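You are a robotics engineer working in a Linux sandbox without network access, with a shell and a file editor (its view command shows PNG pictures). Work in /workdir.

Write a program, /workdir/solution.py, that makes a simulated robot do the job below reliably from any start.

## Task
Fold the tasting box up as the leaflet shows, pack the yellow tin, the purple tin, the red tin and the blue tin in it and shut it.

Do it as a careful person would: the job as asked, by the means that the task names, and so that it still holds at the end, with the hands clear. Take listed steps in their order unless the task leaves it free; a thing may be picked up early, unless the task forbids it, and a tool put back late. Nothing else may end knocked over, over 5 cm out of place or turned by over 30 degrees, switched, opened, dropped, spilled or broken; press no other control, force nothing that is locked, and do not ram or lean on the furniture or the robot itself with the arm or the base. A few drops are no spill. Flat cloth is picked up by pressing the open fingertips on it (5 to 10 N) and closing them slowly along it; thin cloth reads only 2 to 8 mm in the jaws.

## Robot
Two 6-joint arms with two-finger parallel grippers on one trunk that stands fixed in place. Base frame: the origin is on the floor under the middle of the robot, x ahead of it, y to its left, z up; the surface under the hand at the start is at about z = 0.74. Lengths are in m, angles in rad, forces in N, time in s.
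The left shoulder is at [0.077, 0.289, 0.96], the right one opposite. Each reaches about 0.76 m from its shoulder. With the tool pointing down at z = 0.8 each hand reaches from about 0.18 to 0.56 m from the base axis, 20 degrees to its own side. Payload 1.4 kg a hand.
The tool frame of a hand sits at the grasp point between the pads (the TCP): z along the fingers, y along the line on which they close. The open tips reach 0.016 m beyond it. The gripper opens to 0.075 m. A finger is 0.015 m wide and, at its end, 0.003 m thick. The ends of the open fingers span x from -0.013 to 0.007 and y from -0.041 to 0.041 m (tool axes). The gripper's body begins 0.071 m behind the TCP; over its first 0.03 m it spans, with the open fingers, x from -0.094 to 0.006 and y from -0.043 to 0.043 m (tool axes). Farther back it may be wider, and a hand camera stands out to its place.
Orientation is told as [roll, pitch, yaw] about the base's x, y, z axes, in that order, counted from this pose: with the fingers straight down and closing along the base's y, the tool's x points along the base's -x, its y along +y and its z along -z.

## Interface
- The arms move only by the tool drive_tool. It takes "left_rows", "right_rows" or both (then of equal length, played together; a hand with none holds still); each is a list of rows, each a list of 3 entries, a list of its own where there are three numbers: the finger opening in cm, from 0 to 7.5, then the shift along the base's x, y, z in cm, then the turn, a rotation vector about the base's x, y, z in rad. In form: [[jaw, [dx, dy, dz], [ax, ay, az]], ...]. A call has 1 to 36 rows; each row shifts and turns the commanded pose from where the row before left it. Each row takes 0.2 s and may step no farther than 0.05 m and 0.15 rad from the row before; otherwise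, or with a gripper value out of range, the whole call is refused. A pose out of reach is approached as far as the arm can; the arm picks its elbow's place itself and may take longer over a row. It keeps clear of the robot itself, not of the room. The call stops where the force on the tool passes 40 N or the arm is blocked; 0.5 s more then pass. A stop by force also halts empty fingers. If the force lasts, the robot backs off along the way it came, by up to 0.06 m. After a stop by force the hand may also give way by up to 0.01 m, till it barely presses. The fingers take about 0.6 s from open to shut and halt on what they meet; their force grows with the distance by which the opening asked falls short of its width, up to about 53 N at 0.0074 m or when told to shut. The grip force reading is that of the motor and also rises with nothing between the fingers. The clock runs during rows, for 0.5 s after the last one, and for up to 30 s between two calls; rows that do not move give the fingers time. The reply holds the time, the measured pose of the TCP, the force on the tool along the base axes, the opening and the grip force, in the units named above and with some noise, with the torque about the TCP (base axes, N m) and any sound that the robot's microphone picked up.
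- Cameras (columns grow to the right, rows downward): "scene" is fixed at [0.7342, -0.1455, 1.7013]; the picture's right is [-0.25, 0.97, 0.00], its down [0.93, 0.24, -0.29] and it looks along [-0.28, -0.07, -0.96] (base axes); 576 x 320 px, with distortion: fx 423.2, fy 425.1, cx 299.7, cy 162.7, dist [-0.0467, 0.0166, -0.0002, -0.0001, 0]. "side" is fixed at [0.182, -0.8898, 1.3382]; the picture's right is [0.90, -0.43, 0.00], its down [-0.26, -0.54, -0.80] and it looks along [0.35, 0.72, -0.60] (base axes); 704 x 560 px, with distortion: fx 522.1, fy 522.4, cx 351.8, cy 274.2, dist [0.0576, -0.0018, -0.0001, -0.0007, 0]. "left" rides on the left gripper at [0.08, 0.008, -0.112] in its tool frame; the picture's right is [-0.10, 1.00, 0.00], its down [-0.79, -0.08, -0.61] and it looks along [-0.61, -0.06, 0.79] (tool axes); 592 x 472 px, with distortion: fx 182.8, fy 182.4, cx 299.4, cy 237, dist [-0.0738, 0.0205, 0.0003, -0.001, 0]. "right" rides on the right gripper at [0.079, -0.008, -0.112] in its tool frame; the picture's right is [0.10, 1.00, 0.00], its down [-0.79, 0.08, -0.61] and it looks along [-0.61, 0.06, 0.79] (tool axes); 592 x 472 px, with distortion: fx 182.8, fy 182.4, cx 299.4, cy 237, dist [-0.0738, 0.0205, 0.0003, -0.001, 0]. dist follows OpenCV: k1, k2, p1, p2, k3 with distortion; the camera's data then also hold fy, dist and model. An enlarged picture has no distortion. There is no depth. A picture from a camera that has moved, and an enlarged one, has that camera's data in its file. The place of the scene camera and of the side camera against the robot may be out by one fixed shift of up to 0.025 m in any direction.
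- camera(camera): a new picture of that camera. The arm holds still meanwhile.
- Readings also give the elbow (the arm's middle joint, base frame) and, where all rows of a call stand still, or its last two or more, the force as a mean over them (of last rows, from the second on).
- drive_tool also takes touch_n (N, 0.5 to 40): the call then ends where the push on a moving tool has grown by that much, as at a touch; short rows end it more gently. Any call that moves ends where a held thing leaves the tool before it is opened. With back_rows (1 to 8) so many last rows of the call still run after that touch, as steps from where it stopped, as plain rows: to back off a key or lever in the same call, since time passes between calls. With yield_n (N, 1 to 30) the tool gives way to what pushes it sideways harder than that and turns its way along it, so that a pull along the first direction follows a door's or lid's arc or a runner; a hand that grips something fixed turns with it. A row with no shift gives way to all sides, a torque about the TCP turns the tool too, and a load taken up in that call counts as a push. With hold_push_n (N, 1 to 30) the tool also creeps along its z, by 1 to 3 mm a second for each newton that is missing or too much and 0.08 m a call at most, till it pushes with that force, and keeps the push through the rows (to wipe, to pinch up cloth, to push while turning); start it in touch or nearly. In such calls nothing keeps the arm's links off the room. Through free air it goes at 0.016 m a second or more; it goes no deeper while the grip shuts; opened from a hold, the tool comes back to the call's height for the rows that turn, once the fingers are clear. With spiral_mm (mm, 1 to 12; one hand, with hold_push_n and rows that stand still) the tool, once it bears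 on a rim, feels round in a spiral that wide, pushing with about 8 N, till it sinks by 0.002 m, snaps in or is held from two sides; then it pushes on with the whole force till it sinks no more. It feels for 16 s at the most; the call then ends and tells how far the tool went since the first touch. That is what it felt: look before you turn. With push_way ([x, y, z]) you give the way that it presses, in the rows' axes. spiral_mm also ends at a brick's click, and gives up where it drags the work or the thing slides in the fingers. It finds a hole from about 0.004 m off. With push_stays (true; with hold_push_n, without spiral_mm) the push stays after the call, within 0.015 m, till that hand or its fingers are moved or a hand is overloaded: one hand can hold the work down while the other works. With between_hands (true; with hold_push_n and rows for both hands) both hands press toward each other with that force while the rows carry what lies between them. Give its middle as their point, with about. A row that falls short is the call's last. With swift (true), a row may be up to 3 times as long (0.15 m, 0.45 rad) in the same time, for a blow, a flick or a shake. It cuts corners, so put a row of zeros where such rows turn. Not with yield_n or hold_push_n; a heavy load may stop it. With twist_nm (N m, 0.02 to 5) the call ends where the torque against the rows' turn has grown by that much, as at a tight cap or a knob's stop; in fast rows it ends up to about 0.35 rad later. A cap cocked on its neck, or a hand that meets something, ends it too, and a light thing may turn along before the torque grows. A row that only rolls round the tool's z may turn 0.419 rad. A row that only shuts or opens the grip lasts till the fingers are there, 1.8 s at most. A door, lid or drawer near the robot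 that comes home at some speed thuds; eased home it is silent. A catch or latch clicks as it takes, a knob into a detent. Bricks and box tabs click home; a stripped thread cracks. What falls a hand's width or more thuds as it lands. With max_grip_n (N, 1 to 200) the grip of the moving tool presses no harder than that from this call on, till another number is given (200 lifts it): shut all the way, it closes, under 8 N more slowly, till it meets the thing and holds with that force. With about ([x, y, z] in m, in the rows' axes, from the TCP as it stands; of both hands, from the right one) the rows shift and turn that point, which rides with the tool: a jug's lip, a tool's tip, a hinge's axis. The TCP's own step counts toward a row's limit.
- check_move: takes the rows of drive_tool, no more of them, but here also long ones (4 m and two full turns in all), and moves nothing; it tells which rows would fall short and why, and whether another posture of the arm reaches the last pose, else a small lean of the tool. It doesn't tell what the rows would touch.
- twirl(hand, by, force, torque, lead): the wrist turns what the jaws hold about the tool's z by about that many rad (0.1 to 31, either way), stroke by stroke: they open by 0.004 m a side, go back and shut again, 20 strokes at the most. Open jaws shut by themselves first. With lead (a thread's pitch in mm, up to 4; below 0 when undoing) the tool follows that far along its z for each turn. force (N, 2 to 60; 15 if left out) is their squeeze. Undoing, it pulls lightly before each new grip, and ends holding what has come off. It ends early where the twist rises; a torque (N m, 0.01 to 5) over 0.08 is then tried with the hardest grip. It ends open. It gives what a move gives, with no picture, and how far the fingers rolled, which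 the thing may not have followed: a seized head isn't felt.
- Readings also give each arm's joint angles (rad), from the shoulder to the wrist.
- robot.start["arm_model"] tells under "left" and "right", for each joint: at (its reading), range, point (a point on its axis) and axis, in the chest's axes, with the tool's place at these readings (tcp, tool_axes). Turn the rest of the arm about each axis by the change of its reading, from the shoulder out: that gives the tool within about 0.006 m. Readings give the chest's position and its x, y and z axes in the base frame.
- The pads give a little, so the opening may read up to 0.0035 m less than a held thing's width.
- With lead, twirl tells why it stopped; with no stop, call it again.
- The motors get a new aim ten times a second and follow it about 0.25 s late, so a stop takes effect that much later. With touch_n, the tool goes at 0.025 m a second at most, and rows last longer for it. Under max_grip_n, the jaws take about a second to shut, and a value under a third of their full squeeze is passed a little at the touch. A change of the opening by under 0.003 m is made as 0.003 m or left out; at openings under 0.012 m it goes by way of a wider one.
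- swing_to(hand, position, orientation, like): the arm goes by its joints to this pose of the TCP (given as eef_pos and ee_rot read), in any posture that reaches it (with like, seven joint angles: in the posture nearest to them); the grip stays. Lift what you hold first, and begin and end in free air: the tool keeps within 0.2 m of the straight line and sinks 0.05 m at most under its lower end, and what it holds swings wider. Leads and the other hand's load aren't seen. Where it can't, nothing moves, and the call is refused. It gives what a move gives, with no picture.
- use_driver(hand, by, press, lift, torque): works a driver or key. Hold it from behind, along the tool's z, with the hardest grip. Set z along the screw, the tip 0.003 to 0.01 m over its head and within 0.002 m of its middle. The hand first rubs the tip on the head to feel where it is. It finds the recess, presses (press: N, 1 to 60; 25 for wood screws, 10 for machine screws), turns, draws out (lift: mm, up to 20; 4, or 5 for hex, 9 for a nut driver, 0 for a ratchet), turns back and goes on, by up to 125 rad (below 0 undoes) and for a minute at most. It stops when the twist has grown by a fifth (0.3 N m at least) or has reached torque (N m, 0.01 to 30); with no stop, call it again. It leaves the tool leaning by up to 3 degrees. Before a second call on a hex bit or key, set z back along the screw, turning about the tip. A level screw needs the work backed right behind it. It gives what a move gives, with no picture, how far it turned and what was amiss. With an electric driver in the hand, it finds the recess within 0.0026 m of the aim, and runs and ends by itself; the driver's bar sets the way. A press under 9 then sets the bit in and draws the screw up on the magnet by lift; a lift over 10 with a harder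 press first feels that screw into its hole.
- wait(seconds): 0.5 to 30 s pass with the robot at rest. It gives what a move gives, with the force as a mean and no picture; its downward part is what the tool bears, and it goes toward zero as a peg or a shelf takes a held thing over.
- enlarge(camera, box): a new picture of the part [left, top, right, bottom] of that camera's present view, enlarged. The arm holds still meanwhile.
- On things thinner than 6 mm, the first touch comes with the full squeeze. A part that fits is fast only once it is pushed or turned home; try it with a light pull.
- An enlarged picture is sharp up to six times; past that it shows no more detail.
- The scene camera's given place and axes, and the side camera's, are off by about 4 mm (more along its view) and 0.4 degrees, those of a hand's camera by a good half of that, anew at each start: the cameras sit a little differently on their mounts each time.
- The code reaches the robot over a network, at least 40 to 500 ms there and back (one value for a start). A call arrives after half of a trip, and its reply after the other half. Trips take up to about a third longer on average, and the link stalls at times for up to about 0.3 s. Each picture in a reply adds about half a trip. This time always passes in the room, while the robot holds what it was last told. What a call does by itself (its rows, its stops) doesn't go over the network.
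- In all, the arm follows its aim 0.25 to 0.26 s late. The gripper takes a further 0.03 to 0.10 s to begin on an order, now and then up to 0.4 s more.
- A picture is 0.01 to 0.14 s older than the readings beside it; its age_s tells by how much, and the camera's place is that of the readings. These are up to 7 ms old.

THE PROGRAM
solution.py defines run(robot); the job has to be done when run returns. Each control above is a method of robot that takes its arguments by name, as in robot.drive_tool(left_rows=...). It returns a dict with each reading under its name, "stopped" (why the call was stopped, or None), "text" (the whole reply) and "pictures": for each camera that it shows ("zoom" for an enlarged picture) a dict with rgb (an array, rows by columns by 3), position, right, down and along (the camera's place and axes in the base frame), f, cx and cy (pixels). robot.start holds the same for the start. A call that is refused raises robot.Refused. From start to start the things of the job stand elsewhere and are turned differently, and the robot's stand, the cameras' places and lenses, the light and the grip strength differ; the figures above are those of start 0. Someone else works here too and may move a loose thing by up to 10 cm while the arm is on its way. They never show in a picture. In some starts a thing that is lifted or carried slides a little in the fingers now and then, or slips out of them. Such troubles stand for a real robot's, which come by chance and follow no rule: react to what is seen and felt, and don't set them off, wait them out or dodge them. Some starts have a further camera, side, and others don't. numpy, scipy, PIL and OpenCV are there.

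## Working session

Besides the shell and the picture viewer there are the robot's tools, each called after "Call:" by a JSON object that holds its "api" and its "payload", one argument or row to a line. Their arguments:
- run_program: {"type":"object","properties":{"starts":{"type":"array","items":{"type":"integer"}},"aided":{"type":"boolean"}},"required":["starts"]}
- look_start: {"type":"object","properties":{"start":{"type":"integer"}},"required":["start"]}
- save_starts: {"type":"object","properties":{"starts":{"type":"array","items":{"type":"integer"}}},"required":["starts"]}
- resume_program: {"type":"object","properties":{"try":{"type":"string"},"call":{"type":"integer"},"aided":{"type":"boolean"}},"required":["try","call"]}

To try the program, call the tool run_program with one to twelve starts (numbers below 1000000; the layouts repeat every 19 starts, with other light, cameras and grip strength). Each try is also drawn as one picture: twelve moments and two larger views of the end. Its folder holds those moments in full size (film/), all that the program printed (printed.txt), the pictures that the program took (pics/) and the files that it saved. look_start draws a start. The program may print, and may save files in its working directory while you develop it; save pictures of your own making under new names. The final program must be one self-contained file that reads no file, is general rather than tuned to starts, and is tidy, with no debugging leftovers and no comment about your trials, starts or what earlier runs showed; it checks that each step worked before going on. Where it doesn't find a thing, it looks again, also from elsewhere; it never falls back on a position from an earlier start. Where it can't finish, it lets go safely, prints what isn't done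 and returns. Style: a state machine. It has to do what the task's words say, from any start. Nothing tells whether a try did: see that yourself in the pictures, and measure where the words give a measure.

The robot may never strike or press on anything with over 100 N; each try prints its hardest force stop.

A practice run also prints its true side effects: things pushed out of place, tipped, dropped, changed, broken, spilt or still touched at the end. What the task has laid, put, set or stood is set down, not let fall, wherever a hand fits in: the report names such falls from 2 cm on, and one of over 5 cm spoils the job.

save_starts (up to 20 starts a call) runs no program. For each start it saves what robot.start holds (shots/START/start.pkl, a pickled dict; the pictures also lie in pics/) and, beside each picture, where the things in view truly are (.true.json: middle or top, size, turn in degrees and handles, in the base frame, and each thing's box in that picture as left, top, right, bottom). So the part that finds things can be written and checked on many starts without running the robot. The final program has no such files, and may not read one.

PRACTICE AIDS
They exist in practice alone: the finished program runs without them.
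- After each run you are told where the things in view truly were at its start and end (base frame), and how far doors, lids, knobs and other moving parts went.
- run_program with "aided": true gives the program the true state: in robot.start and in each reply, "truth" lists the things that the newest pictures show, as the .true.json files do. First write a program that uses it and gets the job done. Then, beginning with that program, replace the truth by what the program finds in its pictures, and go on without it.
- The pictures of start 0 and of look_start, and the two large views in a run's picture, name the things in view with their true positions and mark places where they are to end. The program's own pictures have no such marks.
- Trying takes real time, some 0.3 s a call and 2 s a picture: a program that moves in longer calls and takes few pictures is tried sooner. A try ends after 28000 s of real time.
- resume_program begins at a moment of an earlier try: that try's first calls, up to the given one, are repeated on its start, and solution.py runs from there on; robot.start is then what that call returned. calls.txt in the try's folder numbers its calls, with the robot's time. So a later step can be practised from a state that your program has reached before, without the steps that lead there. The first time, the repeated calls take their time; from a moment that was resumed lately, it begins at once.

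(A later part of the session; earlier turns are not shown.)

```bash
cd /workdir && cat src/b_model.py src/c_box.py
```

```text
# ---------------------------------------------------------------- the box

CARD = 3 * MM


def mirrored(half):
    return half + [(u, -v) for u, v in reversed(half)]


def blank_panels():
    """name: (parent, a point of its crease, the way it points when flat, outline), in mm on the flat blank."""
    panels = {
        "base": (None, (0, 0), (1, 0), mirrored([(81.5, 81.5), (-81.5, 81.5)])),
        "front wall": ("base", (81.5, 0), (1, 0), mirrored([(131.5, 83), (81.5, 83)])),
        "wall top": ("front wall", (131.5, 0), (1, 0), mirrored([(138.5, 78.5), (131.5, 78.5)])),
        "inner wall": ("wall top", (138.5, 0), (1, 0), mirrored([(186.5, 75.7), (138.5, 78.5)])),
        "back wall": ("base", (-81.5, 0), (-1, 0), mirrored([(-81.5, 81.5), (-131.5, 81.5)])),
        "lid": ("back wall", (-131.5, 0), (-1, 0), mirrored([(-131.5, 77.5), (-284.5, 77.5)])),
        "tuck": ("lid", (-284.5, 0), (-1, 0), mirrored([(-284.5, 72), (-327.3, 61)])),
    }
    for hand, s in (("right ", 1), ("left ", -1)):
        for name, parent, (u, v), (du, dv), outline in [
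            ("side", "base", (0, 81.5), (0, 1), [(78.2, 81.5), (78.2, 131.5), (-78.3, 131.5), (-78.3, 81.5)]),
            ("front ear", hand + "side", (78.2, 106), (1, 0), [(138, 84.3), (138, 119), (118.5, 129.3), (78.2, 129.3), (78.2, 84.3)]),
            ("back ear", hand + "side", (-78.3, 106), (-1, 0),
             [(-78.3, 84.3), (-78.3, 129.5), (-115, 129.5), (-135.5, 119.5), (-135.5, 84.3)]),
            ("wing", "lid", (-222, 77.5), (0, 1),
             [(-138, 77.5), (-140.7, 86.3), (-147, 95.5), (-157, 104.6), (-170, 112.8), (-184, 119), (-262.5, 119), (-278, 77.5)]),
            ("tab", "inner wall", (186.5, 44), (1, 0), [(189.3, 26.7), (189.3, 61.7), (186.5, 61.7), (186.5, 26.7)]),
        ]:
            panels[hand + name] = (parent, (u, s * v), (du, s * dv), [(a, s * b) for a, b in outline[::s]])
    return panels


class Panel:
    """A convex piece of the blank, with points along its rim."""

    def __init__(self, name, parent, crease, out, outline):
        self.name, self.parent = name, parent
        self.crease, self.out = np.array([*crease, 1.5]) * MM, np.array([*out, 0.0])
        self.corners = np.c_[outline, np.full(len(outline), 1.5)] * MM
        edges = np.roll(self.corners, -1, axis=0) - self.corners
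        lengths = np.linalg.norm(edges, axis=1)
        self.normals = np.cross(edges / lengths[:, None], Z)
        self.limits = np.sum(self.normals * self.corners, axis=1)
        counts = (lengths / (5 * MM)).astype(int)
        self.rim = np.vstack([c + np.outer((np.arange(n) + 0.5) / max(n, 1), e) for c, e, n in zip(self.corners, edges, counts)])
        self.rim_normals = np.repeat(self.normals, counts, axis=0)


PANELS = [Panel(name, *data) for name, data in blank_panels().items()]
PANEL = {panel.name: panel for panel in PANELS}
NAMES = list(PANEL)


def carried_by(name):
    """A panel and all that hangs on it."""
    names = [name]
    for panel in PANELS:
        if panel.parent in names:
            names.append(panel.name)
    return names


CARRIES = np.array([[other in carried_by(name) and name != "base" for other in NAMES] for name in NAMES])


class Box:
    """Where the box lies and how it is folded; u points to its front wall, v to its right side."""

    def __init__(self, x, y, yaw, folds=None):
        self.centre, self.yaw = np.array([x, y, TABLE]), yaw
        self.u, self.v = heading(yaw), heading(yaw + np.pi / 2)
        self.folds = {panel.name: 0.0 for panel in PANELS} | (folds or {})

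    def at(self, u, v, z=0.0):
        """The point with these box coordinates (mm)."""
        return self.centre + (u * self.u + v * self.v + z * Z) * MM

    def place(self, x, y, yaw):
        return Box(x, y, yaw, self.folds)

    def folded(self, folds):
        return Box(*self.centre[:2], self.yaw, self.folds | folds)

    def frames(self):
        """For each panel (R, t) that takes points of the flat blank to the base frame."""
        frames = {None: (np.column_stack([self.u, self.v, Z]), self.centre)}
        for panel in PANELS:
            R, t = frames[panel.parent]
            fold = turn(self.folds[panel.name] * np.cross(panel.out, Z))
            frames[panel.name] = (R @ fold, t + R @ (panel.crease - fold @ panel.crease))
        return frames

    def point(self, name, u, v, z=1.5):
        """Where a point of a panel (mm on the flat blank) is now."""
        R, t = self.frames()[name]
        return R @ np.array([u, v, z]) * MM + t

    def hit(self, eye, points):
        """How far along the way from eye to each of the points (1 is at the point) the card is met first."""
        first, frames = np.full(len(points), np.inf), self.frames()
        for panel in PANELS:
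            R, t = frames[panel.name]
            start, ways = (eye - t) @ R, (points - eye) @ R
            share = (1.5 * MM - start[2]) / np.where(np.abs(ways[:, 2]) < 1e-9, 1e-9, ways[:, 2])
            inside = ((start + share[:, None] * ways) @ panel.normals.T < panel.limits + 0.8 * MM).all(axis=1)
            first = np.where(inside & (share > 0), np.minimum(first, share), first)
        return first

    def gap(self, balls, names=NAMES):
        """The least distance between these balls and the named panels."""
        frames, least = self.frames(), np.inf
        for name in names:
            R, t = frames[name]
            local = (balls[:, :3] - t) @ R
            beside = np.maximum((local @ PANEL[name].normals.T - PANEL[name].limits).max(axis=1), 0)
            least = min(least, (np.hypot(beside, local[:, 2] - CARD / 2) - CARD / 2 - balls[:, 3]).min())
        return least


class Crease:
    """A crease that lies on the table, as a hand straddles it: one finger inside it, the other beyond its flap."""

    def __init__(self, place, out, length, flip):
        self.place, self.out, self.length, self.flip = place, out, length, flip
        self.axis = np.cross(out, Z)

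    def pose(self, inside, height, roll, gap):
        """The inner fingertip stands inside the crease by inside; roll lifts the outer finger."""
        R = turn(roll * self.axis) @ tool_axes(self.flip * self.out)
        return Pose.of_tip(self.place - inside * self.out + height * Z + R[:, 1] * self.flip * gap / 2, R)

    def read(self, pose, gap):
        tip = pose.tip - pose.R[:, 1] * self.flip * gap / 2 - self.place
        return -tip @ self.out, tip[2], np.arcsin(pose.R[2, 1] * self.flip)

    def finger(self, gap, share=1.0):
        """The inner fingertip in tool axes, or a point that share of the way from the middle to it."""
        return np.array([0, -self.flip * share * gap / 2, TIP])

    def hold(self, depth, gap, roll):
        """The pose with the flap's edge this deep on the outer pad and the inner fingertip on its face, and its angle."""
        span = np.hypot(gap, depth)
        angle = roll + np.arctan2(depth, gap) + np.arcsin(min(1, CARD / span))
        up = self.length - np.sqrt(max(0, span ** 2 - CARD ** 2))
        if up < 0:
            return self.pose(-up, CARD, roll, gap), angle
        inside, height = CARD / 2 * np.sin(angle) - up * np.cos(angle), CARD / 2 * (1 + np.cos(angle)) + up * np.sin(angle)
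        return self.pose(inside, max(CARD, height), roll, gap), angle
```

```bash
cd /workdir && cat src/d_see.py
```

```text
# ---------------------------------------------------------------- seeing

def sample(image, pixels):
    pixels = np.asarray(pixels, np.float32)
    flat = pixels.reshape(len(pixels), -1, 2)
    values = cv2.remap(image, flat[..., 0], flat[..., 1], cv2.INTER_LINEAR, borderMode=cv2.BORDER_REPLICATE)
    return values.reshape(pixels.shape[:-1] + image.shape[2:])


class View:
    """A picture with its camera."""

    def __init__(self, picture):
        self.rgb = cv2.GaussianBlur(picture["rgb"].astype(np.float32), (0, 0), 0.7)
        self.eye = np.array(picture["position"], float)
        axes = np.column_stack([picture["right"], picture["down"], picture["along"]])
        self.axes = Rotation.from_matrix(axes).as_matrix()
        self.focal = np.array([picture["f"], picture.get("fy", picture["f"])])
        self.middle = np.array([picture["cx"], picture["cy"]])
        self.lens = np.array(picture.get("dist", np.zeros(5)), float)
        self.size = np.array(self.rgb.shape[1::-1])
        self.blocked = np.zeros(self.rgb.shape[:2], np.uint8)
        self.light = np.log(self.rgb.mean(axis=2) + 8)

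    def balance(self, grey):
        """grey is the table's colour; what is redder than that is warm."""
        self.even = (self.rgb * (grey[0] / grey)).astype(np.float32)
        red, blue = self.even[..., 0], self.even[..., 2]
        self.warm = red - blue
        self.warmth = self.warm / (red + blue + 16)

    def ground(self, pixels, height=TABLE):
        """The points at this height that the pixels show."""
        flat = cv2.undistortPoints(((pixels - self.middle) / self.focal).reshape(-1, 1, 2), np.eye(3), self.lens)[:, 0]
        rays = np.c_[flat, np.ones(len(flat))] @ self.axes.T
        return self.eye + rays * (height - self.eye[2]) / np.minimum(rays[:, 2:], -0.05)

    def card(self):
        """How much like card each pixel is, from 0 to 1."""
        return np.clip((self.warmth - 0.11) / 0.07, 0, 1) * np.clip((0.36 - self.warmth) / 0.07, 0, 1)

    def project(self, points, eye=None, axes=None):
        local = (points - (self.eye if eye is None else eye)) @ (self.axes if axes is None else axes)
        flat = local[..., :2] / np.maximum(local[..., 2:], 0.25 * np.linalg.norm(local, axis=-1, keepdims=True))
        x, y = flat[..., 0], flat[..., 1]
        k1, k2, p1, p2 = self.lens[:4]
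        r2 = x * x + y * y
        scale = 1 + k1 * r2 + k2 * r2 * r2
        bent = np.stack([x * scale + 2 * p1 * x * y + p2 * (r2 + 2 * x * x), y * scale + p1 * (r2 + 2 * y * y) + 2 * p2 * x * y], -1)
        return bent * self.focal + self.middle

    def block(self, balls, spare=2.0):
        """Marks the pixels that these balls hide."""
        for ball in balls:
            local = (ball[:3] - self.eye) @ self.axes
            far = np.linalg.norm(local)
            if far < ball[3] + 0.02 or local[2] < 0.1 * far:
                continue
            a = unit(np.cross(ball[:3] - self.eye, self.axes[:, 0] + 0.37 * self.axes[:, 1]))
            b = unit(np.cross(ball[:3] - self.eye, a))
            angles = np.arange(12) * np.pi / 6
            ring = ball[:3] + (ball[3] + spare * MM) * (np.outer(np.cos(angles), a) + np.outer(np.sin(angles), b))
            cv2.fillConvexPoly(self.blocked, np.round(self.project(ring)).astype(np.int32), 1)

    def block_trunk(self):
        """Marks the pixels that the beam in front of the robot hides."""
        for y in np.arange(-0.42, 0.41, 0.04):
            for x in (0.02, 0.08):
                corners = np.array([(x + a, y + b, z) for a in (0, 0.062) for b in (0, 0.04) for z in (0.78, 0.842)])
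                if (((corners - self.eye) @ self.axes[:, 2]) > 0.02).all():
                    cv2.fillConvexPoly(self.blocked, cv2.convexHull(np.round(self.project(corners)).astype(np.int32)), 1)

    def shows(self, pixels, border=4):
        inside = ((pixels > border) & (pixels < self.size - 1 - border)).all(axis=-1)
        return inside & (sample(self.blocked, pixels) == 0)


class Rims:
    """The points of the card's rims that a view should show, and the way out of the card at each."""

    def __init__(self, view, box, names):
        frames, parts = box.frames(), []
        for index, panel in enumerate(PANELS):
            if panel.name in names:
                R, t = frames[panel.name]
                look = (view.eye - t) @ R - panel.rim
                face = -np.sign(np.sum(look * panel.rim_normals, axis=1)) * np.sign(look[:, 2])
                flat = panel.rim + np.outer(face * CARD / 2, Z)
                points = flat @ R.T + t
                beyond = np.cross(np.cross(Z, panel.rim_normals), look)
                beyond *= np.sign(np.sum(beyond * (panel.rim_normals + np.outer(face, Z)), axis=1))[:, None]
                beyond = beyond / np.linalg.norm(beyond, axis=1, keepdims=True) @ R.T
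                parts.append((np.full(len(flat), index), points, np.cross(Z, panel.rim_normals) @ R.T, beyond,
                              np.abs(look[:, 2])))
        panel, points, along, beyond, over = (np.concatenate(part) for part in zip(*parts))
        pixels = view.project(points)
        tangent = view.project(points + MM * along) - pixels
        scale = np.linalg.norm(tangent, axis=1)
        normal = tangent[:, ::-1] * [1, -1] / (scale[:, None] + 1e-9)
        normal *= np.sign(np.sum(normal * (view.project(points + MM * beyond) - pixels), axis=1))[:, None]
        far = np.linalg.norm(points - view.eye, axis=1)
        probe = np.maximum(2.5 * MM, 2 * far / view.focal[0])[:, None]
        own, behind = np.split(box.hit(view.eye, np.vstack([points, points + probe * beyond])), 2)
        keep = view.shows(pixels) & (own > 1 - 6 * MM / far) & (behind > 1 + np.maximum(9 * MM / far, 6 * MM / (over + 1e-6)))
        self.panel, self.points, self.pixels, self.normal = panel[keep], points[keep], pixels[keep], normal[keep]
        self.outline = np.isinf(behind[keep])
        self.weight = np.minimum(1.0, scale[keep] * 5 / 3)

    def slopes(self, view, box):
        """How far (pixels) each point moves across its rim with the camera's place and turn, the box's, and each fold."""
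        pull = np.column_stack([np.sum((view.project(self.points + 1e-5 * way) - self.pixels) * self.normal, axis=1) / 1e-5
                                for way in np.eye(3)])
        columns = [-pull, -np.cross(self.points - view.eye, pull), pull[:, :2], np.cross(self.points - box.centre, pull)[:, 2:]]
        frames = box.frames()
        for index, panel in enumerate(PANELS):
            R, t = frames[panel.name]
            swing = np.cross(self.points - R @ panel.crease - t, pull) @ R @ np.cross(panel.out, Z)
            columns.append((swing * CARRIES[index, self.panel])[:, None])
        return np.hstack(columns)

    def contrast(self, view, reach):
        """How much like a rim (about 1 for a clear one) the picture is at each step of a pixel across each point."""
        steps = np.arange(-reach - 1, reach + 2)
        across = self.pixels[:, None] + steps[:, None] * self.normal[:, None]
        pixels = across[:, :, None] + np.array([-1.5, 0, 1.5])[:, None] * (self.normal[:, ::-1] * [1, -1])[:, None, None]
        warm, light = sample(view.warm, pixels).mean(axis=2), sample(view.light, pixels).mean(axis=2)
        cooler = (warm[:, :-2] - warm[:, 2:]) / (0.25 * np.exp(light[:, :-2]))
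        shade = (light[:, 2:] - light[:, :-2]) / 0.12
        shade = np.maximum(shade, -0.5 * shade)
        shown = view.shows(across[:, 1:-1])
        on_grey = self.outline & ((warm / np.exp(light))[:, -2:].min(axis=1) < 0.2)
        return np.where(on_grey[:, None], cooler, np.where(self.outline[:, None], np.maximum(cooler, 0.5 * shade), shade)) * shown

    def search(self, view, reach):
        """The offset (pixels) of the rim found across each point, and how far to trust it."""
        contrast = self.contrast(view, reach + 1)
        left, mid, right = contrast[:, :-2], contrast[:, 1:-1], contrast[:, 2:]
        steps = np.arange(-reach, reach + 1)
        merit = np.minimum(mid, 0.8) * (mid >= left) * (mid >= right) * (np.minimum(left, right) != 0) * np.exp(-0.5 * (steps / reach) ** 2)
        row, best = np.arange(len(merit)), merit.argmax(axis=1)
        left, mid, right = left[row, best], mid[row, best], right[row, best]
        offset = steps[best] + np.clip(0.5 * (right - left) / np.maximum(2 * mid - left - right, 1e-6), -0.5, 0.5)
        trust = np.clip((mid - 0.15) / 0.35, 0, 1) * (merit[row, best] > 0) * np.where(self.outline, 1.0, 0.4)
        return offset, trust * self.weight


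def fit_box(view, box, prior, names, reaches):
    """Moves the camera, the box and its folds until the rims of the named panels lie on those in the picture.

    prior is the covariance of the camera's place and turn, the box's place and yaw, and the folds. Gives the box, the
    change, its covariance, and how much of the outline was found and should have been.
    """
    spread, start, view = np.linalg.cholesky(prior), box, copy.copy(view)
    eye, axes, x = view.eye, view.axes, np.zeros(len(prior))
    for reach in reaches:
        rims = Rims(view, box, names)
        if rims.outline.sum() < 15:
            return start, np.zeros(len(prior)), prior, 0.0, 1.0
        offset, trust = rims.search(view, reach)
        slope, step = rims.slopes(view, box) @ spread, np.zeros(len(x))
        for width in (reach, reach / 2, reach / 3, reach / 4, reach / 4):
            weight = trust / (1 + ((offset - slope @ step) / max(width, 0.8)) ** 2) ** 2 / (0.7 + 0.25 * reach) ** 2
            system = slope.T @ (slope * weight[:, None]) + np.eye(len(x))
            step = np.linalg.solve(system, slope.T @ (weight * offset) - x)
        x = x + step
        change = spread @ x
        view.eye, view.axes = eye + change[:3], turn(change[3:6]) @ axes
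        box = Box(*(start.centre[:2] + change[6:8]), start.yaw + change[8],
                  {panel.name: start.folds[panel.name] + d for panel, d in zip(PANELS, change[9:])})
    found = (np.abs(offset - slope @ step) < 1.3) & (trust > 0.1)
    DEBUG[:] = (rims, offset, trust, found, view)
    weight = rims.weight * rims.outline
    return box, change, spread @ np.linalg.solve(system, spread.T), weight @ found, weight.sum()


DEBUG = []


def scan_fold(view, box, name, angles, names):
    """For each angle of a crease, how well the rims of the named panels are borne out by the picture."""
    scores = []
    for angle in angles:
        rims = Rims(view, box.folded({name: angle}), names)
        contrast = rims.contrast(view, 2) * [0.6, 0.9, 1, 0.9, 0.6] if len(rims.panel) else np.zeros((0, 1))
        scores.append(rims.weight @ (np.clip(contrast.max(axis=1), 0, 1) - np.where(rims.outline, 0.45, 0.3)))
    return np.array(scores)


def search_box(view, box, shifts, yaws):
    """The place among these shifts and turns of the box where it covers most card and has least card around it."""
    frames = box.frames()
    inside = np.vstack([(0.8 * p.rim[::4] + 0.2 * p.corners.mean(axis=0)) @ frames[p.name][0].T + frames[p.name][1] for p in PANELS])
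    grid = np.stack(np.meshgrid(np.arange(-380, 240, 18.0), np.arange(-190, 191, 18.0), [0.0]), -1).reshape(-1, 3)
    ground = box.centre + grid @ frames[None][0].T * MM
    covered = np.isfinite(box.hit(view.eye, ground))
    apart = np.linalg.norm(ground[:, None] - ground[covered], axis=2).min(axis=1)
    around = ground[(apart > 10 * MM) & (apart < 38 * MM)]
    points = np.vstack([inside, around]) - box.centre
    signs = np.r_[np.full(len(inside), 1 / len(inside)), np.full(len(around), -1 / len(around))]
    card = cv2.GaussianBlur(np.where(view.blocked > 0, 0, view.card() - 0.5).astype(np.float32), (0, 0), 2)
    card[[0, -1]] = card[:, [0, -1]] = 0
    best = (-np.inf, box)
    for yaw in yaws:
        scores = sample(card, view.project(points @ turn(yaw * Z).T + box.centre + shifts[:, None])) @ signs
        if scores.max() > best[0]:
            best = (scores.max(), box.place(*(box.centre + shifts[scores.argmax()])[:2], box.yaw + yaw))
    return best[1]


def square_grid(half, step):
    steps = np.arange(-half, half + step / 2, step)
    return np.stack(np.meshgrid(steps, steps, [0.0]), -1).reshape(-1, 3)


TINS = {"yellow": (43, 7, 0.48), "purple": (283, 22, 0.2), "red": (6, 11, 0.38), "blue": (219, 18, 0.25)}
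TIN_RADIUS, TIN_HEIGHT = 0.024, 0.033
RING = np.array([heading(angle) for angle in np.arange(24) * np.pi / 12])


def find_tin(view, colour, floor=TABLE):
    """Where the foot of a tin stands and how much of its outline bears that out, from 0 to 1."""
    hue, spread, least = TINS[colour]
    hsv = cv2.cvtColor(view.even, cv2.COLOR_RGB2HSV)
    mask = (np.abs(wrap((hsv[..., 0] - hue) * DEG)) < spread * DEG) & (hsv[..., 1] > least) & (hsv[..., 1] * hsv[..., 2] > 10)
    _, labels, stats, middles = cv2.connectedComponentsWithStats(mask.astype(np.uint8))
    coloured = np.argwhere((labels > 0) & (stats[labels, cv2.CC_STAT_AREA] > 4))[:, ::-1]
    shape, best = np.vstack([0.023 * RING, 0.023 * RING + 0.025 * Z, 0.022 * RING + TIN_HEIGHT * Z]), (None, 0.0)
    for label in 1 + np.argsort(-stats[1:, cv2.CC_STAT_AREA])[:5]:
        first = view.ground(middles[label], floor + TIN_HEIGHT / 2)[0] - TIN_HEIGHT / 2 * Z
        size = np.sqrt(cv2.contourArea(cv2.convexHull(view.project(first + shape).astype(np.float32))))
        pixels = coloured[np.linalg.norm(coloured - middles[label], axis=1) < 1.1 * size]
        if not max(15, 0.25 * size ** 2) < len(pixels) < 1.6 * size ** 2 or not 0.1 < first[0] < 0.85 or abs(first[1]) > 0.6:
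            continue
        ends = pixels[(pixels @ RING[:, :2].T).argmax(axis=0)]
        shown, reach = view.shows(ends + 2 * RING[:, :2], 1), np.sum(ends * RING[:, :2], axis=1) + 0.3

        def misses(shift):
            return ((view.project(first + shape + [*shift, 0]) @ RING[:, :2].T).max(axis=0) - reach) * shown / (1.2 + 0.05 * size)

        fit = least_squares(misses, [0, 0], loss="soft_l1", x_scale=0.01)
        share = np.mean(shown & (np.abs(fit.fun) < 1))
        if share > best[1]:
            best = (first + [*fit.x, 0], share)
    return best


FINGER_OUTLINE = np.array([(-43, 0, -40), (-20.5, 0, -5), (-5, 0, 14.3), (6.5, 0, 14.3), (6.5, 2.66, 14.3), (8, 6.55, -14.4),
                           (8, 19.3, -45)]) * MM


def camera_slip(view, pose, gap):
    """How far (tool axes) a hand's camera sits from its given place, by the outline of the fingers in its picture."""
    edges, counts = np.diff(FINGER_OUTLINE, axis=0), [8, 7, 4, 2, 8, 10]
    half = np.vstack([a + np.outer((np.arange(n) + 0.5) / n, e) for a, e, n in zip(FINGER_OUTLINE, edges, counts)]) + gap / 2 * Y
    ways = np.repeat(edges, counts, axis=0) / 20
    points = pose.p + np.vstack([half, half * [1, -1, 1]]) @ pose.R.T
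    ways = np.vstack([ways, ways * [-1, 1, -1]]) @ pose.R.T
    slip, rows = np.zeros(3), np.arange(len(points))
    for reach in (9, 6, 3, 2):
        pixels = view.project(points - slip)
        normal = (view.project(points - slip + ways) - pixels)[:, ::-1] * [1, -1]
        normal *= np.sign(normal[0] @ (view.project(pose.p) - pixels[0])) / np.linalg.norm(normal, axis=1, keepdims=True)
        steps = np.arange(-reach - 2, reach + 3)
        profile = sample(view.rgb.mean(axis=2), pixels[:, None] + steps[:, None] * normal[:, None])
        rise = profile[:, 2:] - profile[:, :-2]
        best = rise[:, 1:-1].argmax(axis=1) + 1
        left, mid, right = rise[rows, best - 1], rise[rows, best], rise[rows, best + 1]
        found = pixels + (steps[best + 1] + np.clip(0.5 * (right - left) / np.maximum(2 * mid - left - right, 1e-6), -0.5, 0.5))[:, None] * normal
        trust = np.clip((mid - 5) / 10, 0, 1)
        slip = least_squares(lambda s: np.r_[2 * trust * np.sum((view.project(points - s) - found) * normal, axis=1), s / 0.004],
                             slip, loss="cauchy", x_scale=MM).x
    return slip @ pose.R


class Belief:
    """Where the box is, how it is folded and how far the arms and the scene camera are off, with the covariance."""

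    BOX, FOLDS, SCENE = slice(0, 3), slice(3, 3 + len(PANELS)), slice(20, 26)
    LASTING, PASSING = {"left": slice(26, 32), "right": slice(32, 38)}, {"left": slice(38, 44), "right": slice(44, 50)}
    PASSING_SPREAD = np.array([0.15, 0.2, 0.25, 0.45, 0.45, 0.3]) * DEG

    def __init__(self):
        lasting = np.array([0.5, 0.7, 0.9, 1.8, 1.8, 2.5]) * DEG
        self.box, self.errors, self.found, self.share = Box(0.38, -0.1, 90 * DEG), np.zeros(50), 0.0, 0.0
        self.spread = np.diag(np.r_[np.ones(3), [0.1 * DEG] * len(PANELS), [0.013] * 3, [0.3 * DEG] * 3, lasting, lasting,
                                    np.tile(self.PASSING_SPREAD, 2)] ** 2)

    def offset(self, arm):
        return self.errors[self.LASTING[arm.name]] + self.errors[self.PASSING[arm.name]]

    def forget(self, part, spread):
        self.spread[part, :] = self.spread[:, part] = 0
        self.spread[part, part] = np.diag(np.square(spread))

    def moved(self, shift=0.003, yaw=1 * DEG, to=None):
        """The box may have moved by about this much, from where it was or from the place given."""
        self.box = self.box if to is None else self.box.place(*to)
        self.spread[self.BOX, self.BOX] += np.diag(np.square([shift, shift, yaw]))

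    def expect(self, name, angle, doubt):
        """A crease should now stand at about this angle (degrees)."""
        index = 3 + NAMES.index(name)
        self.box = self.box.folded({name: angle * DEG})
        self.forget(slice(index, index + 1), [doubt * DEG])

    def doubt(self, name):
        index = 3 + NAMES.index(name)
        return np.sqrt(self.spread[index, index])

    def placed(self, view):
        """The view with its camera where it is believed to be."""
        view = copy.copy(view)
        if view.arm:
            hand = view.arm.pose(view.joints + self.offset(view.arm))
            view.eye, view.axes = hand.p + hand.R @ view.mount[0], hand.R @ view.mount[1]
        else:
            view.eye, view.axes = view.mount[0] + self.errors[20:23], turn(self.errors[23:26]) @ view.mount[1]
        return view

    def fit(self, view, names, reaches):
        """Learns from the rims of the named panels in a view."""
        view, link = self.placed(view), np.zeros((26, len(self.errors)))
        link[6:, :20] = np.eye(20)
        if view.arm:
            link[:6, self.LASTING[view.arm.name]] = link[:6, self.PASSING[view.arm.name]] = view.arm.rates(view.joints, view.eye)
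        else:
            link[:6, self.SCENE] = np.eye(6)
        prior = link @ self.spread @ link.T + np.diag(np.r_[[0.2 * MM] * 3, [0.1 * DEG] * 3, [1e-5] * 20] ** 2)
        self.box, change, spread, self.found, due = fit_box(view, self.box, prior, names, reaches)
        gain = np.linalg.solve(prior, link @ self.spread).T
        self.errors += gain @ change
        self.spread -= gain @ (prior - spread) @ gain.T
        self.spread = (self.spread + self.spread.T) / 2
        self.share = self.found / due

    def after(self, view):
        """The belief after a view: first the panels whose folds are known are fitted, then the others are sought."""
        unknown = [name for name in NAMES if self.doubt(name) > 6 * DEG]
        known = [name for name in NAMES if not any(name in carried_by(each) for each in unknown)]
        first = copy.deepcopy(self)
        first.fit(view, known, (14, 9, 5, 3, 2))
        if not unknown:
            return first
        placed = first.placed(view)
        for name in unknown:
            loose = {each for other in unknown[unknown.index(name) + 1:] for each in carried_by(other)}
            steps = np.arange(-50 if "ear" in name else 0, 136, 2.5) * DEG - self.box.folds[name]
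            scores = scan_fold(placed, first.box, name, self.box.folds[name] + steps, set(carried_by(name)) - loose)
            scores -= np.log(1 + (steps / self.doubt(name)) ** 2)
            best = scores.argmax()
            likely = np.exp(0.7 * (scores - scores[best]))
            doubt = np.sqrt(np.average((steps - steps[best]) ** 2, weights=likely))
            first.box = first.box.folded({name: self.box.folds[name] + steps[best]})
            first.expect(name, first.box.folds[name] / DEG, max(4, doubt / DEG))
        first.moved(0.001, 0.3 * DEG)
        first.fit(view, NAMES, (4, 3, 2))
        return first


class Eyes:
    """Takes pictures and keeps the belief."""

    def __init__(self, body):
        self.body, self.belief, self.mounts, self.greys = body, Belief(), {}, {}
        self.tins = {}

    @property
    def box(self):
        return self.belief.box

    def picture(self, camera):
        return self.body.robot.camera(camera=camera)["pictures"][camera]

    def view(self, arm=None):
        """A new picture of a hand's camera or the scene camera, with the arms masked."""
        name = arm.name if arm else "scene"
        view = View(self.picture(name))
        view.arm, view.mount = arm, (view.eye, view.axes)
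        if arm:
            read = arm.read
            if name not in self.mounts:
                self.mounts[name] = ((view.eye - read.p) @ read.R + camera_slip(view, read, arm.gap), read.R.T @ view.axes)
            view.mount, view.joints = self.mounts[name], arm.joints(arm.now) - arm.offset
            self.belief.spread[Belief.PASSING[name], Belief.PASSING[name]] += np.diag(Belief.PASSING_SPREAD ** 2)
        view = self.belief.placed(view)
        for other in self.body.arms:
            view.block(other.balls(other.now, other.gap), 2 if other is arm else 10)
        view.block_trunk()
        pixels = view.project(square_grid(0.3, 0.01) * [0.55, 1, 0] + [0.42, -0.05, TABLE])
        colours = sample(view.rgb, pixels)[view.shows(pixels)] + 1
        if len(colours) > (800 if name in self.greys else 50):
            ranked = colours[np.argsort(colours[:, 0] / colours[:, 2])]
            self.greys[name] = np.median(ranked[len(ranked) // 10:len(ranked) // 5], axis=0)
        view.balance(self.greys.get(name, np.array([1.15, 1.08, 1.0])))
        return view

    def spot_tins(self, view, colours, least=0.5):
        """Notes where a view shows these tins; gives those that it does show."""
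        found = {colour: find_tin(view, colour) for colour in colours}
        found = {colour: place for colour, (place, share) in found.items() if share >= least}
        self.tins.update(found)
        return found

    def look(self, arm=None, far=0.12, turned=30 * DEG):
        """Looks at the box, and seeks it that far around if it is not where it should be; tells whether it was found."""
        view = self.view(arm)
        self.belief.moved(0.002, 0.6 * DEG)
        best = self.belief.after(view)
        if best.share < 0.8:
            place = search_box(view, self.box, square_grid(far, far / 15), np.linspace(-turned, turned, 17))
            if np.linalg.norm(place.centre - best.box.centre) > 0.008 or abs(place.yaw - best.box.yaw) > 4 * DEG:
                other = copy.deepcopy(self.belief)
                other.box = place
                other.forget(Belief.BOX, [0.02, 0.02, 6 * DEG])
                best = max(best, other.after(view), key=lambda belief: belief.found * belief.share)
        self.share = best.share
        if best.share > 0.5:
            self.belief = best
            for each in self.body.arms:
                each.correct(best.offset(each))
        self.seen = self.belief.placed(view)
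        return best.share > 0.5
```

```bash
cd /workdir && cat dev/h1.py dev/h2.py
```

```text
def note(arm, tag, box=None, more=''):
    body = arm.body
    extra = [l for l in body.reading['text'].split('\n') if 'sound' in l or 'click' in l or 'heard' in l]
    A = np.eye(3) if box is None else np.array([box.u, box.v, Z])
    print('%-6s t%.0f g %.1f Fg %.0f' % (tag, body.reading['t'], arm.gap / MM, arm.grip), 'push', np.round(A @ arm.push, 1), 'F', np.round(A @ arm.force), 'off', np.round(A @ (arm.now.tip - arm.aim.tip) * 1000), more, *extra)

def show(arm, cr, tag):
    a, z, r = cr.read(arm.now, arm.gap)
    print('%-6s t%.0f a %.1f z %.1f psi %.1f g %.1f Fg %.0f F %.0f %.0f' % (tag, arm.body.reading['t'], a / MM, z / MM, r / DEG, arm.gap / MM, arm.grip, arm.force @ cr.out, arm.force[2]))

FLAPS = {'right side': (0, 81.5, 50, 1), 'left side': (0, -81.5, 50, -1), 'inner wall': (134, 10, 52.5, 1), 'tuck': (-284.5, 0, 42.8, -1),
         'right wing': (-222, 77.5, 41.5, 1), 'left wing': (-222, -77.5, 41.5, -1)}
def crease_of(box, name):
    u, v, length, flip = FLAPS[name]; out = PANEL[name].out
    return Crease(box.at(u, v), out[0] * box.u + out[1] * box.v, length * MM, flip)

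LEVEL = -2.5 * DEG
SLIDING = 0.35
def land(arm, pose, press, point=TIP * Z):
    arm.to(pose, speed=0.016).to(push=-press * Z, point=point).go()

def leaning(box, arm, lean):
    """closing along u, the hand leaning toward its own end of the box"""
    return tool_axes(box.u, -np.cos(lean) * Z - np.sin(lean) * arm.side * box.u)

def begin(body, eyes):
    body.left.swing(Pose([0.28, 0.28, 0.92], DOWN)); body.right.swing(Pose([0.33, -0.15, 0.93], DOWN)).go()
    eyes.belief.forget(Belief.BOX, [0.02, 0.02, 0.1])
    eyes.look(None, 0.24, 64 * DEG); eyes.look(body.right)

def between(box, goal, share):
    return box.place(*(box.centre + share * (goal.centre - box.centre))[:2], box.yaw + share * wrap(goal.yaw - box.yaw))

def drag_track(arm, box, goal, spots):
    best = (-np.inf, None)
    for rank, (u, lean) in enumerate((u, lean) for lean in (10, 25, 40) for u in spots):
        track = [Pose.of_tip(each.at(u, 0, 3), leaning(between(box, goal, 0.5), arm, lean * DEG)) for each in (between(box, goal, t) for t in np.linspace(0, 1, 9))]
        merit = min(1, arm.room([track[0].shifted(0.04 * Z)] + track[::4])) - 0.02 * rank
        if merit > best[0]: best = (merit, track)
    return best

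def drag(body, eyes, goal):
    L, R = body.arms; box = eyes.box; press = 8
    tracks = {R: drag_track(R, box, goal, (-170, -110, -230, -50))[1]}
    R.swing(tracks[R][0].shifted(0.05 * Z), jaw=0).go(max_grip_n=10)
    merit, track = drag_track(L, box, goal, (110, 150, 60))
    if merit > 0.1:
        tracks[L] = track; L.swing(track[0].shifted(0.05 * Z), jaw=0)
    else:
        goal = goal.place(*goal.centre[:2], box.yaw); tracks[R] = drag_track(R, box, goal, (-50, -110, 0))[1]
    for arm, track in tracks.items():
        arm.to(track[0].shifted(0.05 * Z)).to(track[0].shifted(0.01 * Z), speed=0.08)
    body.go(max_grip_n=10)
    for arm, track in tracks.items():
        arm.to(track[0], speed=0.016).to(push=-press * Z)
    body.go()
    starts = {arm: arm.now.tip - track[0].tip for arm, track in tracks.items()}
    rows = int(max(track[0].distance(track[1])[0] for track in tracks.values()) / 0.012) + 1
    for arm, track in tracks.items():
        note(arm, 'down', box)
        way = track[-1].tip - track[-2].tip
        pull = SLIDING * press * way / (np.linalg.norm(way) + 0.5 * MM)
        for pose in track[1:]:
            arm.to(pose.shifted(starts[arm] * [1, 1, 0]), push=pull - press * Z, rows=rows, speed=9)
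    body.go()
    for arm in tracks:
        note(arm, 'drag', box); arm.to(push=arm.push + arm.shortfall(3) * [1, 1, 0], rows=3)
    body.go()
    for arm in tracks:
        note(arm, 'drag', box); arm.to(arm.now, push=-2 * Z, rows=3).to(push=0).rise(0.09)
    body.go()
    eyes.belief.moved(0.008, 3 * DEG, (*goal.centre[:2], goal.yaw))

WORK = (0.35, -0.07, 88 * DEG)
def place(body, eyes):
    for attempt in range(4):
        box = eyes.box; goal = box.place(*WORK)
        if np.linalg.norm(goal.centre - box.centre) < 0.01 and abs(goal.yaw - box.yaw) < 4 * DEG:
            break
        drag(body, eyes, goal); eyes.look(body.left)
    body.left.swing(Pose([0.28, 0.22, 0.92], DOWN)).go()

def meet_edge(arm, cr, inside, reach, gap, press):
    """Sets the hand down astride the flap and closes till the outer pad is on its edge; corrects the crease by the touch."""
    level = -np.arcsin(CARD / gap) - 1 * DEG
    arm.to(cr.pose(inside, 0.011, level, gap), jaw=gap, speed=0.07).go(max_grip_n=200)
    miss = inside - cr.read(arm.now, gap)[0]
    land(arm, cr.pose(inside + miss / 2, CARD - MM, level, gap), press, cr.finger(gap, 0.55)); show(arm, cr, 'down')
    inside, height, _ = cr.read(arm.now, gap)
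    cr.place = cr.place + (height - CARD) * Z
    gap = min(gap - 4 * MM, reach + inside + MM)
    while gap > reach - 12 * MM:
        arm.to(cr.pose(inside, CARD - MM / 2, level, gap), jaw=gap, point=cr.finger(gap, 0.6), rows=2).go()
        if arm.grip > 3:
            return True
        gap -= 3.5 * MM
    return False

def first_lift(arm, cr, top):
    L = cr.length; start = min(19 * MM, OPEN - L - 6 * MM)
    if meet_edge(arm, cr, start, L, min(OPEN, L + start + 9 * MM), 24):
        g = arm.gap; inside = cr.read(arm.now, g)[0]
        n = int(top / DEG * 0.9)
        for t in np.arange(1, n + 1) / n:
            arm.to(cr.pose(inside - 2 * MM * t, CARD, LEVEL + t * (top - LEVEL), g - t * (4 * MM) * (top / (20 * DEG)) ** 2), jaw=L - 10 * MM, spin=9, push=-24 * Z, point=cr.finger(g, min(1, 0.7 + 3 * t)))
        arm.stay(1.2).go(max_grip_n=15); show(arm, cr, 'roll')
    inside, _, roll = cr.read(arm.now, arm.gap)
    arm.to(cr.pose(inside + 4 * MM, CARD + 2 * MM, roll, OPEN), jaw=OPEN, push=0, rows=3).to(arm.eased(cr.pose(start, 0.06, LEVEL, OPEN))).go(max_grip_n=200)

def lift_flap(eyes, arm, name, top=23 * DEG):
    for attempt in range(4):
        arm.swing(arm.eased(crease_of(eyes.box, name).pose(20 * MM, 0.07, LEVEL, OPEN)), jaw=OPEN).go(max_grip_n=200)
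        eyes.look(arm)
        if eyes.box.folds[name] > 7 * DEG:
            return
        first_lift(arm, crease_of(eyes.box, name), top)
        eyes.belief.expect(name, 12, 7); eyes.belief.moved()
    raise Trouble(name)

def lift_sides(body, eyes):
    lift_flap(eyes, body.right, 'left side'); lift_flap(eyes, body.right, 'right side')

def hold_down(arm, box, u, v, lean, press):
    pose = Pose.of_tip(box.at(u, v, 3), leaning(box, arm, lean))
    arm.swing(pose.shifted(0.09 * Z), jaw=0).to(pose.shifted(0.009 * Z), speed=0.08).go(max_grip_n=10)
    land(arm, pose, press)
    arm.to(arm.aim.shifted((arm.now.tip - arm.aim.tip) * [0.5, 0.5, 0]))

def crease_moment(angle):
    """N m that a crease as wide as the box needs to bend to this angle for the first time."""
    return 0.35 * min(angle, 7 * DEG + 0.42 * angle)

def push_over(arm, holder, cr, axes, rest, top, gap=0.055):
    """Places are (inside the crease, height over its middle); pushes are (inward, downward)."""
    point, hold, radius = cr.finger(gap, -1), holder.push, cr.length - 16 * MM
    def pose(place):
        return Pose.of_tip(cr.place - place[0] * cr.out + (place[1] + CARD / 2) * Z - axes[:, 1] * cr.flip * gap / 2, axes)
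    def reached():
        tip = arm.now.p + arm.now.R @ point - cr.place
        return np.array([-tip @ cr.out, tip[2] - CARD / 2])
    def step(place, push, rows=1):
        arm.to(pose(place), push=-push[0] * cr.out - push[1] * Z, point=point, rows=rows, speed=9)
        holder.to(push=hold + 0.5 * push[0] * cr.out, rows=rows)
    def face(radius, angle):
        return np.array([-radius * np.cos(angle) - CARD / 2 * np.sin(angle), radius * np.sin(angle) - CARD / 2 * np.cos(angle)])
    def tell(tag):
        got = reached()
        print('   %s got %.0f %.0f (r %.0f th %.0f) push %.1f %.1f' % (tag, *(got / MM), np.hypot(*got) / MM, (np.arctan2(got[1], -got[0]) + np.arcsin(CARD / 2 / np.hypot(*got))) / DEG, -arm.push @ cr.out, -arm.push[2]), 'F', np.round([arm.force @ cr.out, arm.force[2]]), 'off', np.round((arm.now.tip - arm.aim.tip) @ np.array([-cr.out, Z]).T / MM))
    edge = face(cr.length, rest)
    if rest < 40 * DEG:
        start = np.array([edge[0] - 9 * MM, 0])
        arm.to(pose(start + [0, 0.05]), jaw=gap).to(pose(start + [0, 0.01]), speed=0.08).go(max_grip_n=200)
        land(arm, pose(start - [0, 2 * MM]), 3, point); tell('landed')
        cr.place = cr.place + (reached()[1] - 1 * MM) * Z
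        step([edge[0], 2 * MM], [2, 0], 3)
        depth = edge[1] - 2 * MM
        for angle in np.linspace(rest, np.arcsin(min(1, (radius + depth) / cr.length)), 9)[1:]:
            step(face(cr.length, angle) - [0, depth], [4.5, 0])
    else:
        start = np.array([min(edge[0], 0) - 12 * MM, radius])
        arm.to(pose(start + [0, 0.04]), jaw=gap).to(pose(start), speed=0.08).go(max_grip_n=200)
    inward = crease_moment(90 * DEG) / radius * 0.65
    step([-2 * MM, radius], [inward, 4], 6); arm.go(); tell('upright')
    inward -= 0.13 / MM * max(0, reached()[0] + 2 * MM)
    for attempt in range(6):
        step([12 * MM, radius - MM], [inward, 2], 4); arm.go(); tell('past')
        if reached()[0] > 7 * MM:
            break
        inward += 1.2
    inward += 0.13 / MM * (12 * MM - reached()[0])
    radius = np.hypot(*reached()); first = np.arctan2(reached()[1], -reached()[0]) + CARD / 2 / radius
    for angle in np.linspace(first, top, 10)[1:]:
        place = face(radius, angle); across = np.interp(angle, [first, top], [inward, 4])
        push = [across, np.clip((crease_moment(angle) - across * place[1]) / place[0], 2, 18)]
        step(place, push)
    arm.go(); tell('over')
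    for attempt in range(2):
        got = reached(); place = np.array([got[0], got[0] * np.tan(np.pi - top) - CARD / 2 / np.cos(top)])
        push[1] = np.clip(push[1] + 0.6 / MM * (got[1] - place[1]), 4, 24)
        step(place, push, 2); step(place, push, 7); arm.go(); tell('over')
    angle_(arm.body, arm, 'left side,right side,left wing,right wing,tuck')
    for share in np.linspace(1, 0, 9)[1:]:
        step(face(radius, 90 * DEG + share * (top - 90 * DEG)), share * np.array(push))
    arm.by(0.008 * cr.out).by(0.05 * Z).go()
angle_ = angle

def raise_side(body, eyes, name, v):
    L, R = body.arms; box = eyes.box
    cr = crease_of(box, name); cr.place = cr.place - 0.015 * box.u
    axes = tool_axes(cr.flip * cr.out, np.sin(25 * DEG) * box.u - np.cos(25 * DEG) * Z)
    R.swing(Pose.of_tip(cr.place + 0.01 * cr.out + 0.075 * Z - 0.01 * box.u, axes), jaw=0.055).go(max_grip_n=200)
    hold_down(L, box, 27, v, 42 * DEG, 28)
    eyes.look(R); box = eyes.box; cr = crease_of(box, name); cr.place = cr.place - 0.015 * box.u
    push_over(R, L, cr, axes, box.folds[name], 155 * DEG)
    eyes.belief.moved(); eyes.belief.expect(name, 91, 10)
    for e in ('front', 'back'): eyes.belief.expect(name.replace('side', e + ' ear'), -30, 12)
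    R.swing(Pose.of_tip(box.at(-50, 0, 100), axes)); L.to(push=0).to(L.aim.back(0.02)).rise(0.06).go(); eyes.look(R)

def side1(body, eyes): raise_side(body, eyes, 'right side', 0)
def side2(body, eyes): raise_side(body, eyes, 'left side', 45)

def ear_pose(box, name, angle, flip, lean):
    """The pose of a hand that holds an ear at this angle by its top edge; it leans toward the ear's end by lean."""
    panel = PANEL[name]; up = PANEL[panel.parent].out
    F, t = box.folded({name: angle}).frames()[name]
    tip = panel.crease + (0.033 - 0.018 * np.tan(lean)) * panel.out + 0.007 * up
    return Pose.of_tip(F @ tip + t, F @ tool_axes(flip * Z, -up - np.tan(lean) * panel.out))

def ears(body, eyes, end):
    pusher, holder = (body.right, body.left) if end == 'back' else (body.left, body.right)
    box = eyes.box
    if holder is body.left:
        pusher.swing(Pose.of_tip(box.at(-130, 0, 120), leaning(box, pusher, 10 * DEG)), jaw=0)
        holder.swing(Pose.of_tip(box.at(110, 0, 110), leaning(box, holder, 15 * DEG)), jaw=OPEN).go(max_grip_n=200); eyes.look(holder)
        hold_down(holder, eyes.box, 55, 40, 35 * DEG, 18)
    else:
        pusher.to(push=0).to(pusher.aim.back(0.02)).rise(0.08).swing(Pose.of_tip(box.at(150, 0, 120), leaning(box, pusher, 10 * DEG))).go()
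        hold_down(holder, eyes.box, -32, 15, 20 * DEG, 18)
    for hand in ('left', 'right'):
        name = '%s %s ear' % (hand, end); top = 147 * DEG
        def held():
            return eyes.box.folded({hand + ' side': min(86 * DEG, eyes.box.folds[hand + ' side'] + 3 * DEG)})
        def path(first, flip, leans, count=8):
            return [ear_pose(held(), name, a, flip, leans) for a in np.linspace(first, top, count)]
        def merit(way):
            poses = path(*way)
            gap = held().gap(pusher.balls(poses[-1], CARD), [hand + ' side'])
            return min(1, pusher.room([poses[0].back(0.025)] + poses, 0.02), 1 + gap / 0.004) - abs(way[0] - rest) / 2
        rest = eyes.box.folds[name]
        ways = [(rest + f * DEG, flip, l * DEG) for f in (0, 15, 30, 40, 50, 58) for l in (0, 12, -12, 24) for flip in (1, -1)]
        way = max(ways, key=merit); print(name, way[0] / DEG, way[1], way[2] / DEG, merit(way))
        def start():
            return Pose.of_tip(ear_pose(eyes.box, name, eyes.box.folds[name], *way[1:]).tip, path(*way)[0].R)
        gap = 0.04 + 0.03 * np.sin(way[0] - rest)
        pusher.swing(pusher.eased(start().back(0.045)), jaw=gap).go(max_grip_n=200); eyes.look(pusher)
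        pusher.to(pusher.eased(start().back(0.04))).to(start(), speed=0.06).go()
        poses = path(*way, int((top - way[0]) / (7 * DEG)) + 2)
        pusher.to(poses[0], jaw=0, rows=6).go(max_grip_n=25); note(pusher, 'pinch')
        for pose in poses[1:]:
            pusher.to(pose, spin=9)
        pusher.stay(4).go(); note(pusher, 'top', box)
        angle(body, pusher, name + ',%s side' % hand)
        for a in np.linspace(top, 88 * DEG, 7)[1:]:
            pusher.to(ear_pose(held(), name, a, *way[1:]), spin=0.7)
        pusher.stay(0.4, jaw=0.03).to(pusher.eased(pusher.aim.back(0.025))).rise(0.03).go(max_grip_n=200)
        eyes.belief.expect(name, 86, 10); eyes.belief.expect(hand + ' side', eyes.box.folds[hand + ' side'] / DEG, 4); eyes.look(holder)
def ears1(body, eyes): ears(body, eyes, 'back')
def ears2(body, eyes): ears(body, eyes, 'front')

def lift_inner(body, eyes):
    L, R = body.arms
    L.swing(Pose([0.26, 0.26, 0.92], DOWN), jaw=0); R.to(push=0).to(R.aim.back(0.05)).by(0.05 * Z).go()
    lift_flap(eyes, R, 'inner wall', 38 * DEG)
    hold_down(R, eyes.box, -30, 15, 20 * DEG, 25)

def astride(box, inner, tilt, gap):
    """The pose of the left hand with its inner fingertip at (u, z in mm), leaning outward by tilt."""
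    R = tool_axes(box.u, -np.cos(tilt) * Z - np.sin(tilt) * box.u)
    return Pose.of_tip(box.at(inner[0], 0, inner[1]) + R[:, 1] * gap / 2, R)

FRONT = 'front wall,wall top,inner wall,left front ear,right front ear,left side,right side'
def sweep(body, eyes):
    L, R = body.arms
    L.swing(astride(eyes.box, (190, 60), 38 * DEG, 0), jaw=0).go(max_grip_n=200); eyes.look(L); box = eyes.box
    L.to(astride(box, (200, 12), 36 * DEG, 0), speed=0.08).go()
    land(L, astride(box, (198, 1), 36 * DEG, 0), 2, TIP * Z); note(L, 'down', box)
    L.to(astride(box, (180, 2), 36 * DEG, 0), push=-1 * Z - 2 * box.u, speed=0.04)
    for inner, tilt, gap, push in [((166, 14), 40, 0, (-3.5, 0.5)), ((150, 36), 48, 0, (-3.5, 0.6)), ((128, 62), 55, 25, (-3.3, 0.5)), ((101, 80), 55, 50, (-2.8, -0.8)), ((72, 79), 55, 50, (-2.2, -1.4))]:
        L.to(astride(box, inner, tilt * DEG, gap * MM), jaw=gap * MM, push=push[0] * box.u + push[1] * Z, speed=0.04, spin=0.35)
    L.go(); note(L, 'sweep', box); angle(body, L, FRONT)

def front(body, eyes):
    L, R = body.arms; box = eyes.box
    for inner, tilt, gap, push in [((46, 65), 40, 49, (-3, -3)), ((44, 52), 24, 43, (-3, -5)), ((46, 39), 8, 38, (-3, -6)), ((59, 24), 0, 24, (-2, -4))]:
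        L.to(astride(box, inner, tilt * DEG, gap * MM), jaw=gap * MM, push=push[0] * box.u + push[1] * Z, speed=0.04, spin=0.35).go(); note(L, 'sweep', box)
        angle(body, L, FRONT)
    L.to(astride(box, (73, 20), 0, 10 * MM), jaw=0, push=-2 * box.u - 2 * Z, rows=8).go(max_grip_n=35); note(L, 'shut', box); angle(body, L, FRONT)
    L.stay(2).go(); note(L, 'shut', box)
    L.to(push=0, jaw=0.03, rows=4).go(max_grip_n=200); note(L, 'open', box)
    L.to(L.aim.back(0.05)).to(Pose.of_tip(box.at(130, 0, 110), leaning(box, L, 15 * DEG))).go()
    for n in FRONT.split(','): eyes.belief.expect(n, 90, 3)
    eyes.look(L); angle(body, L, FRONT)
```

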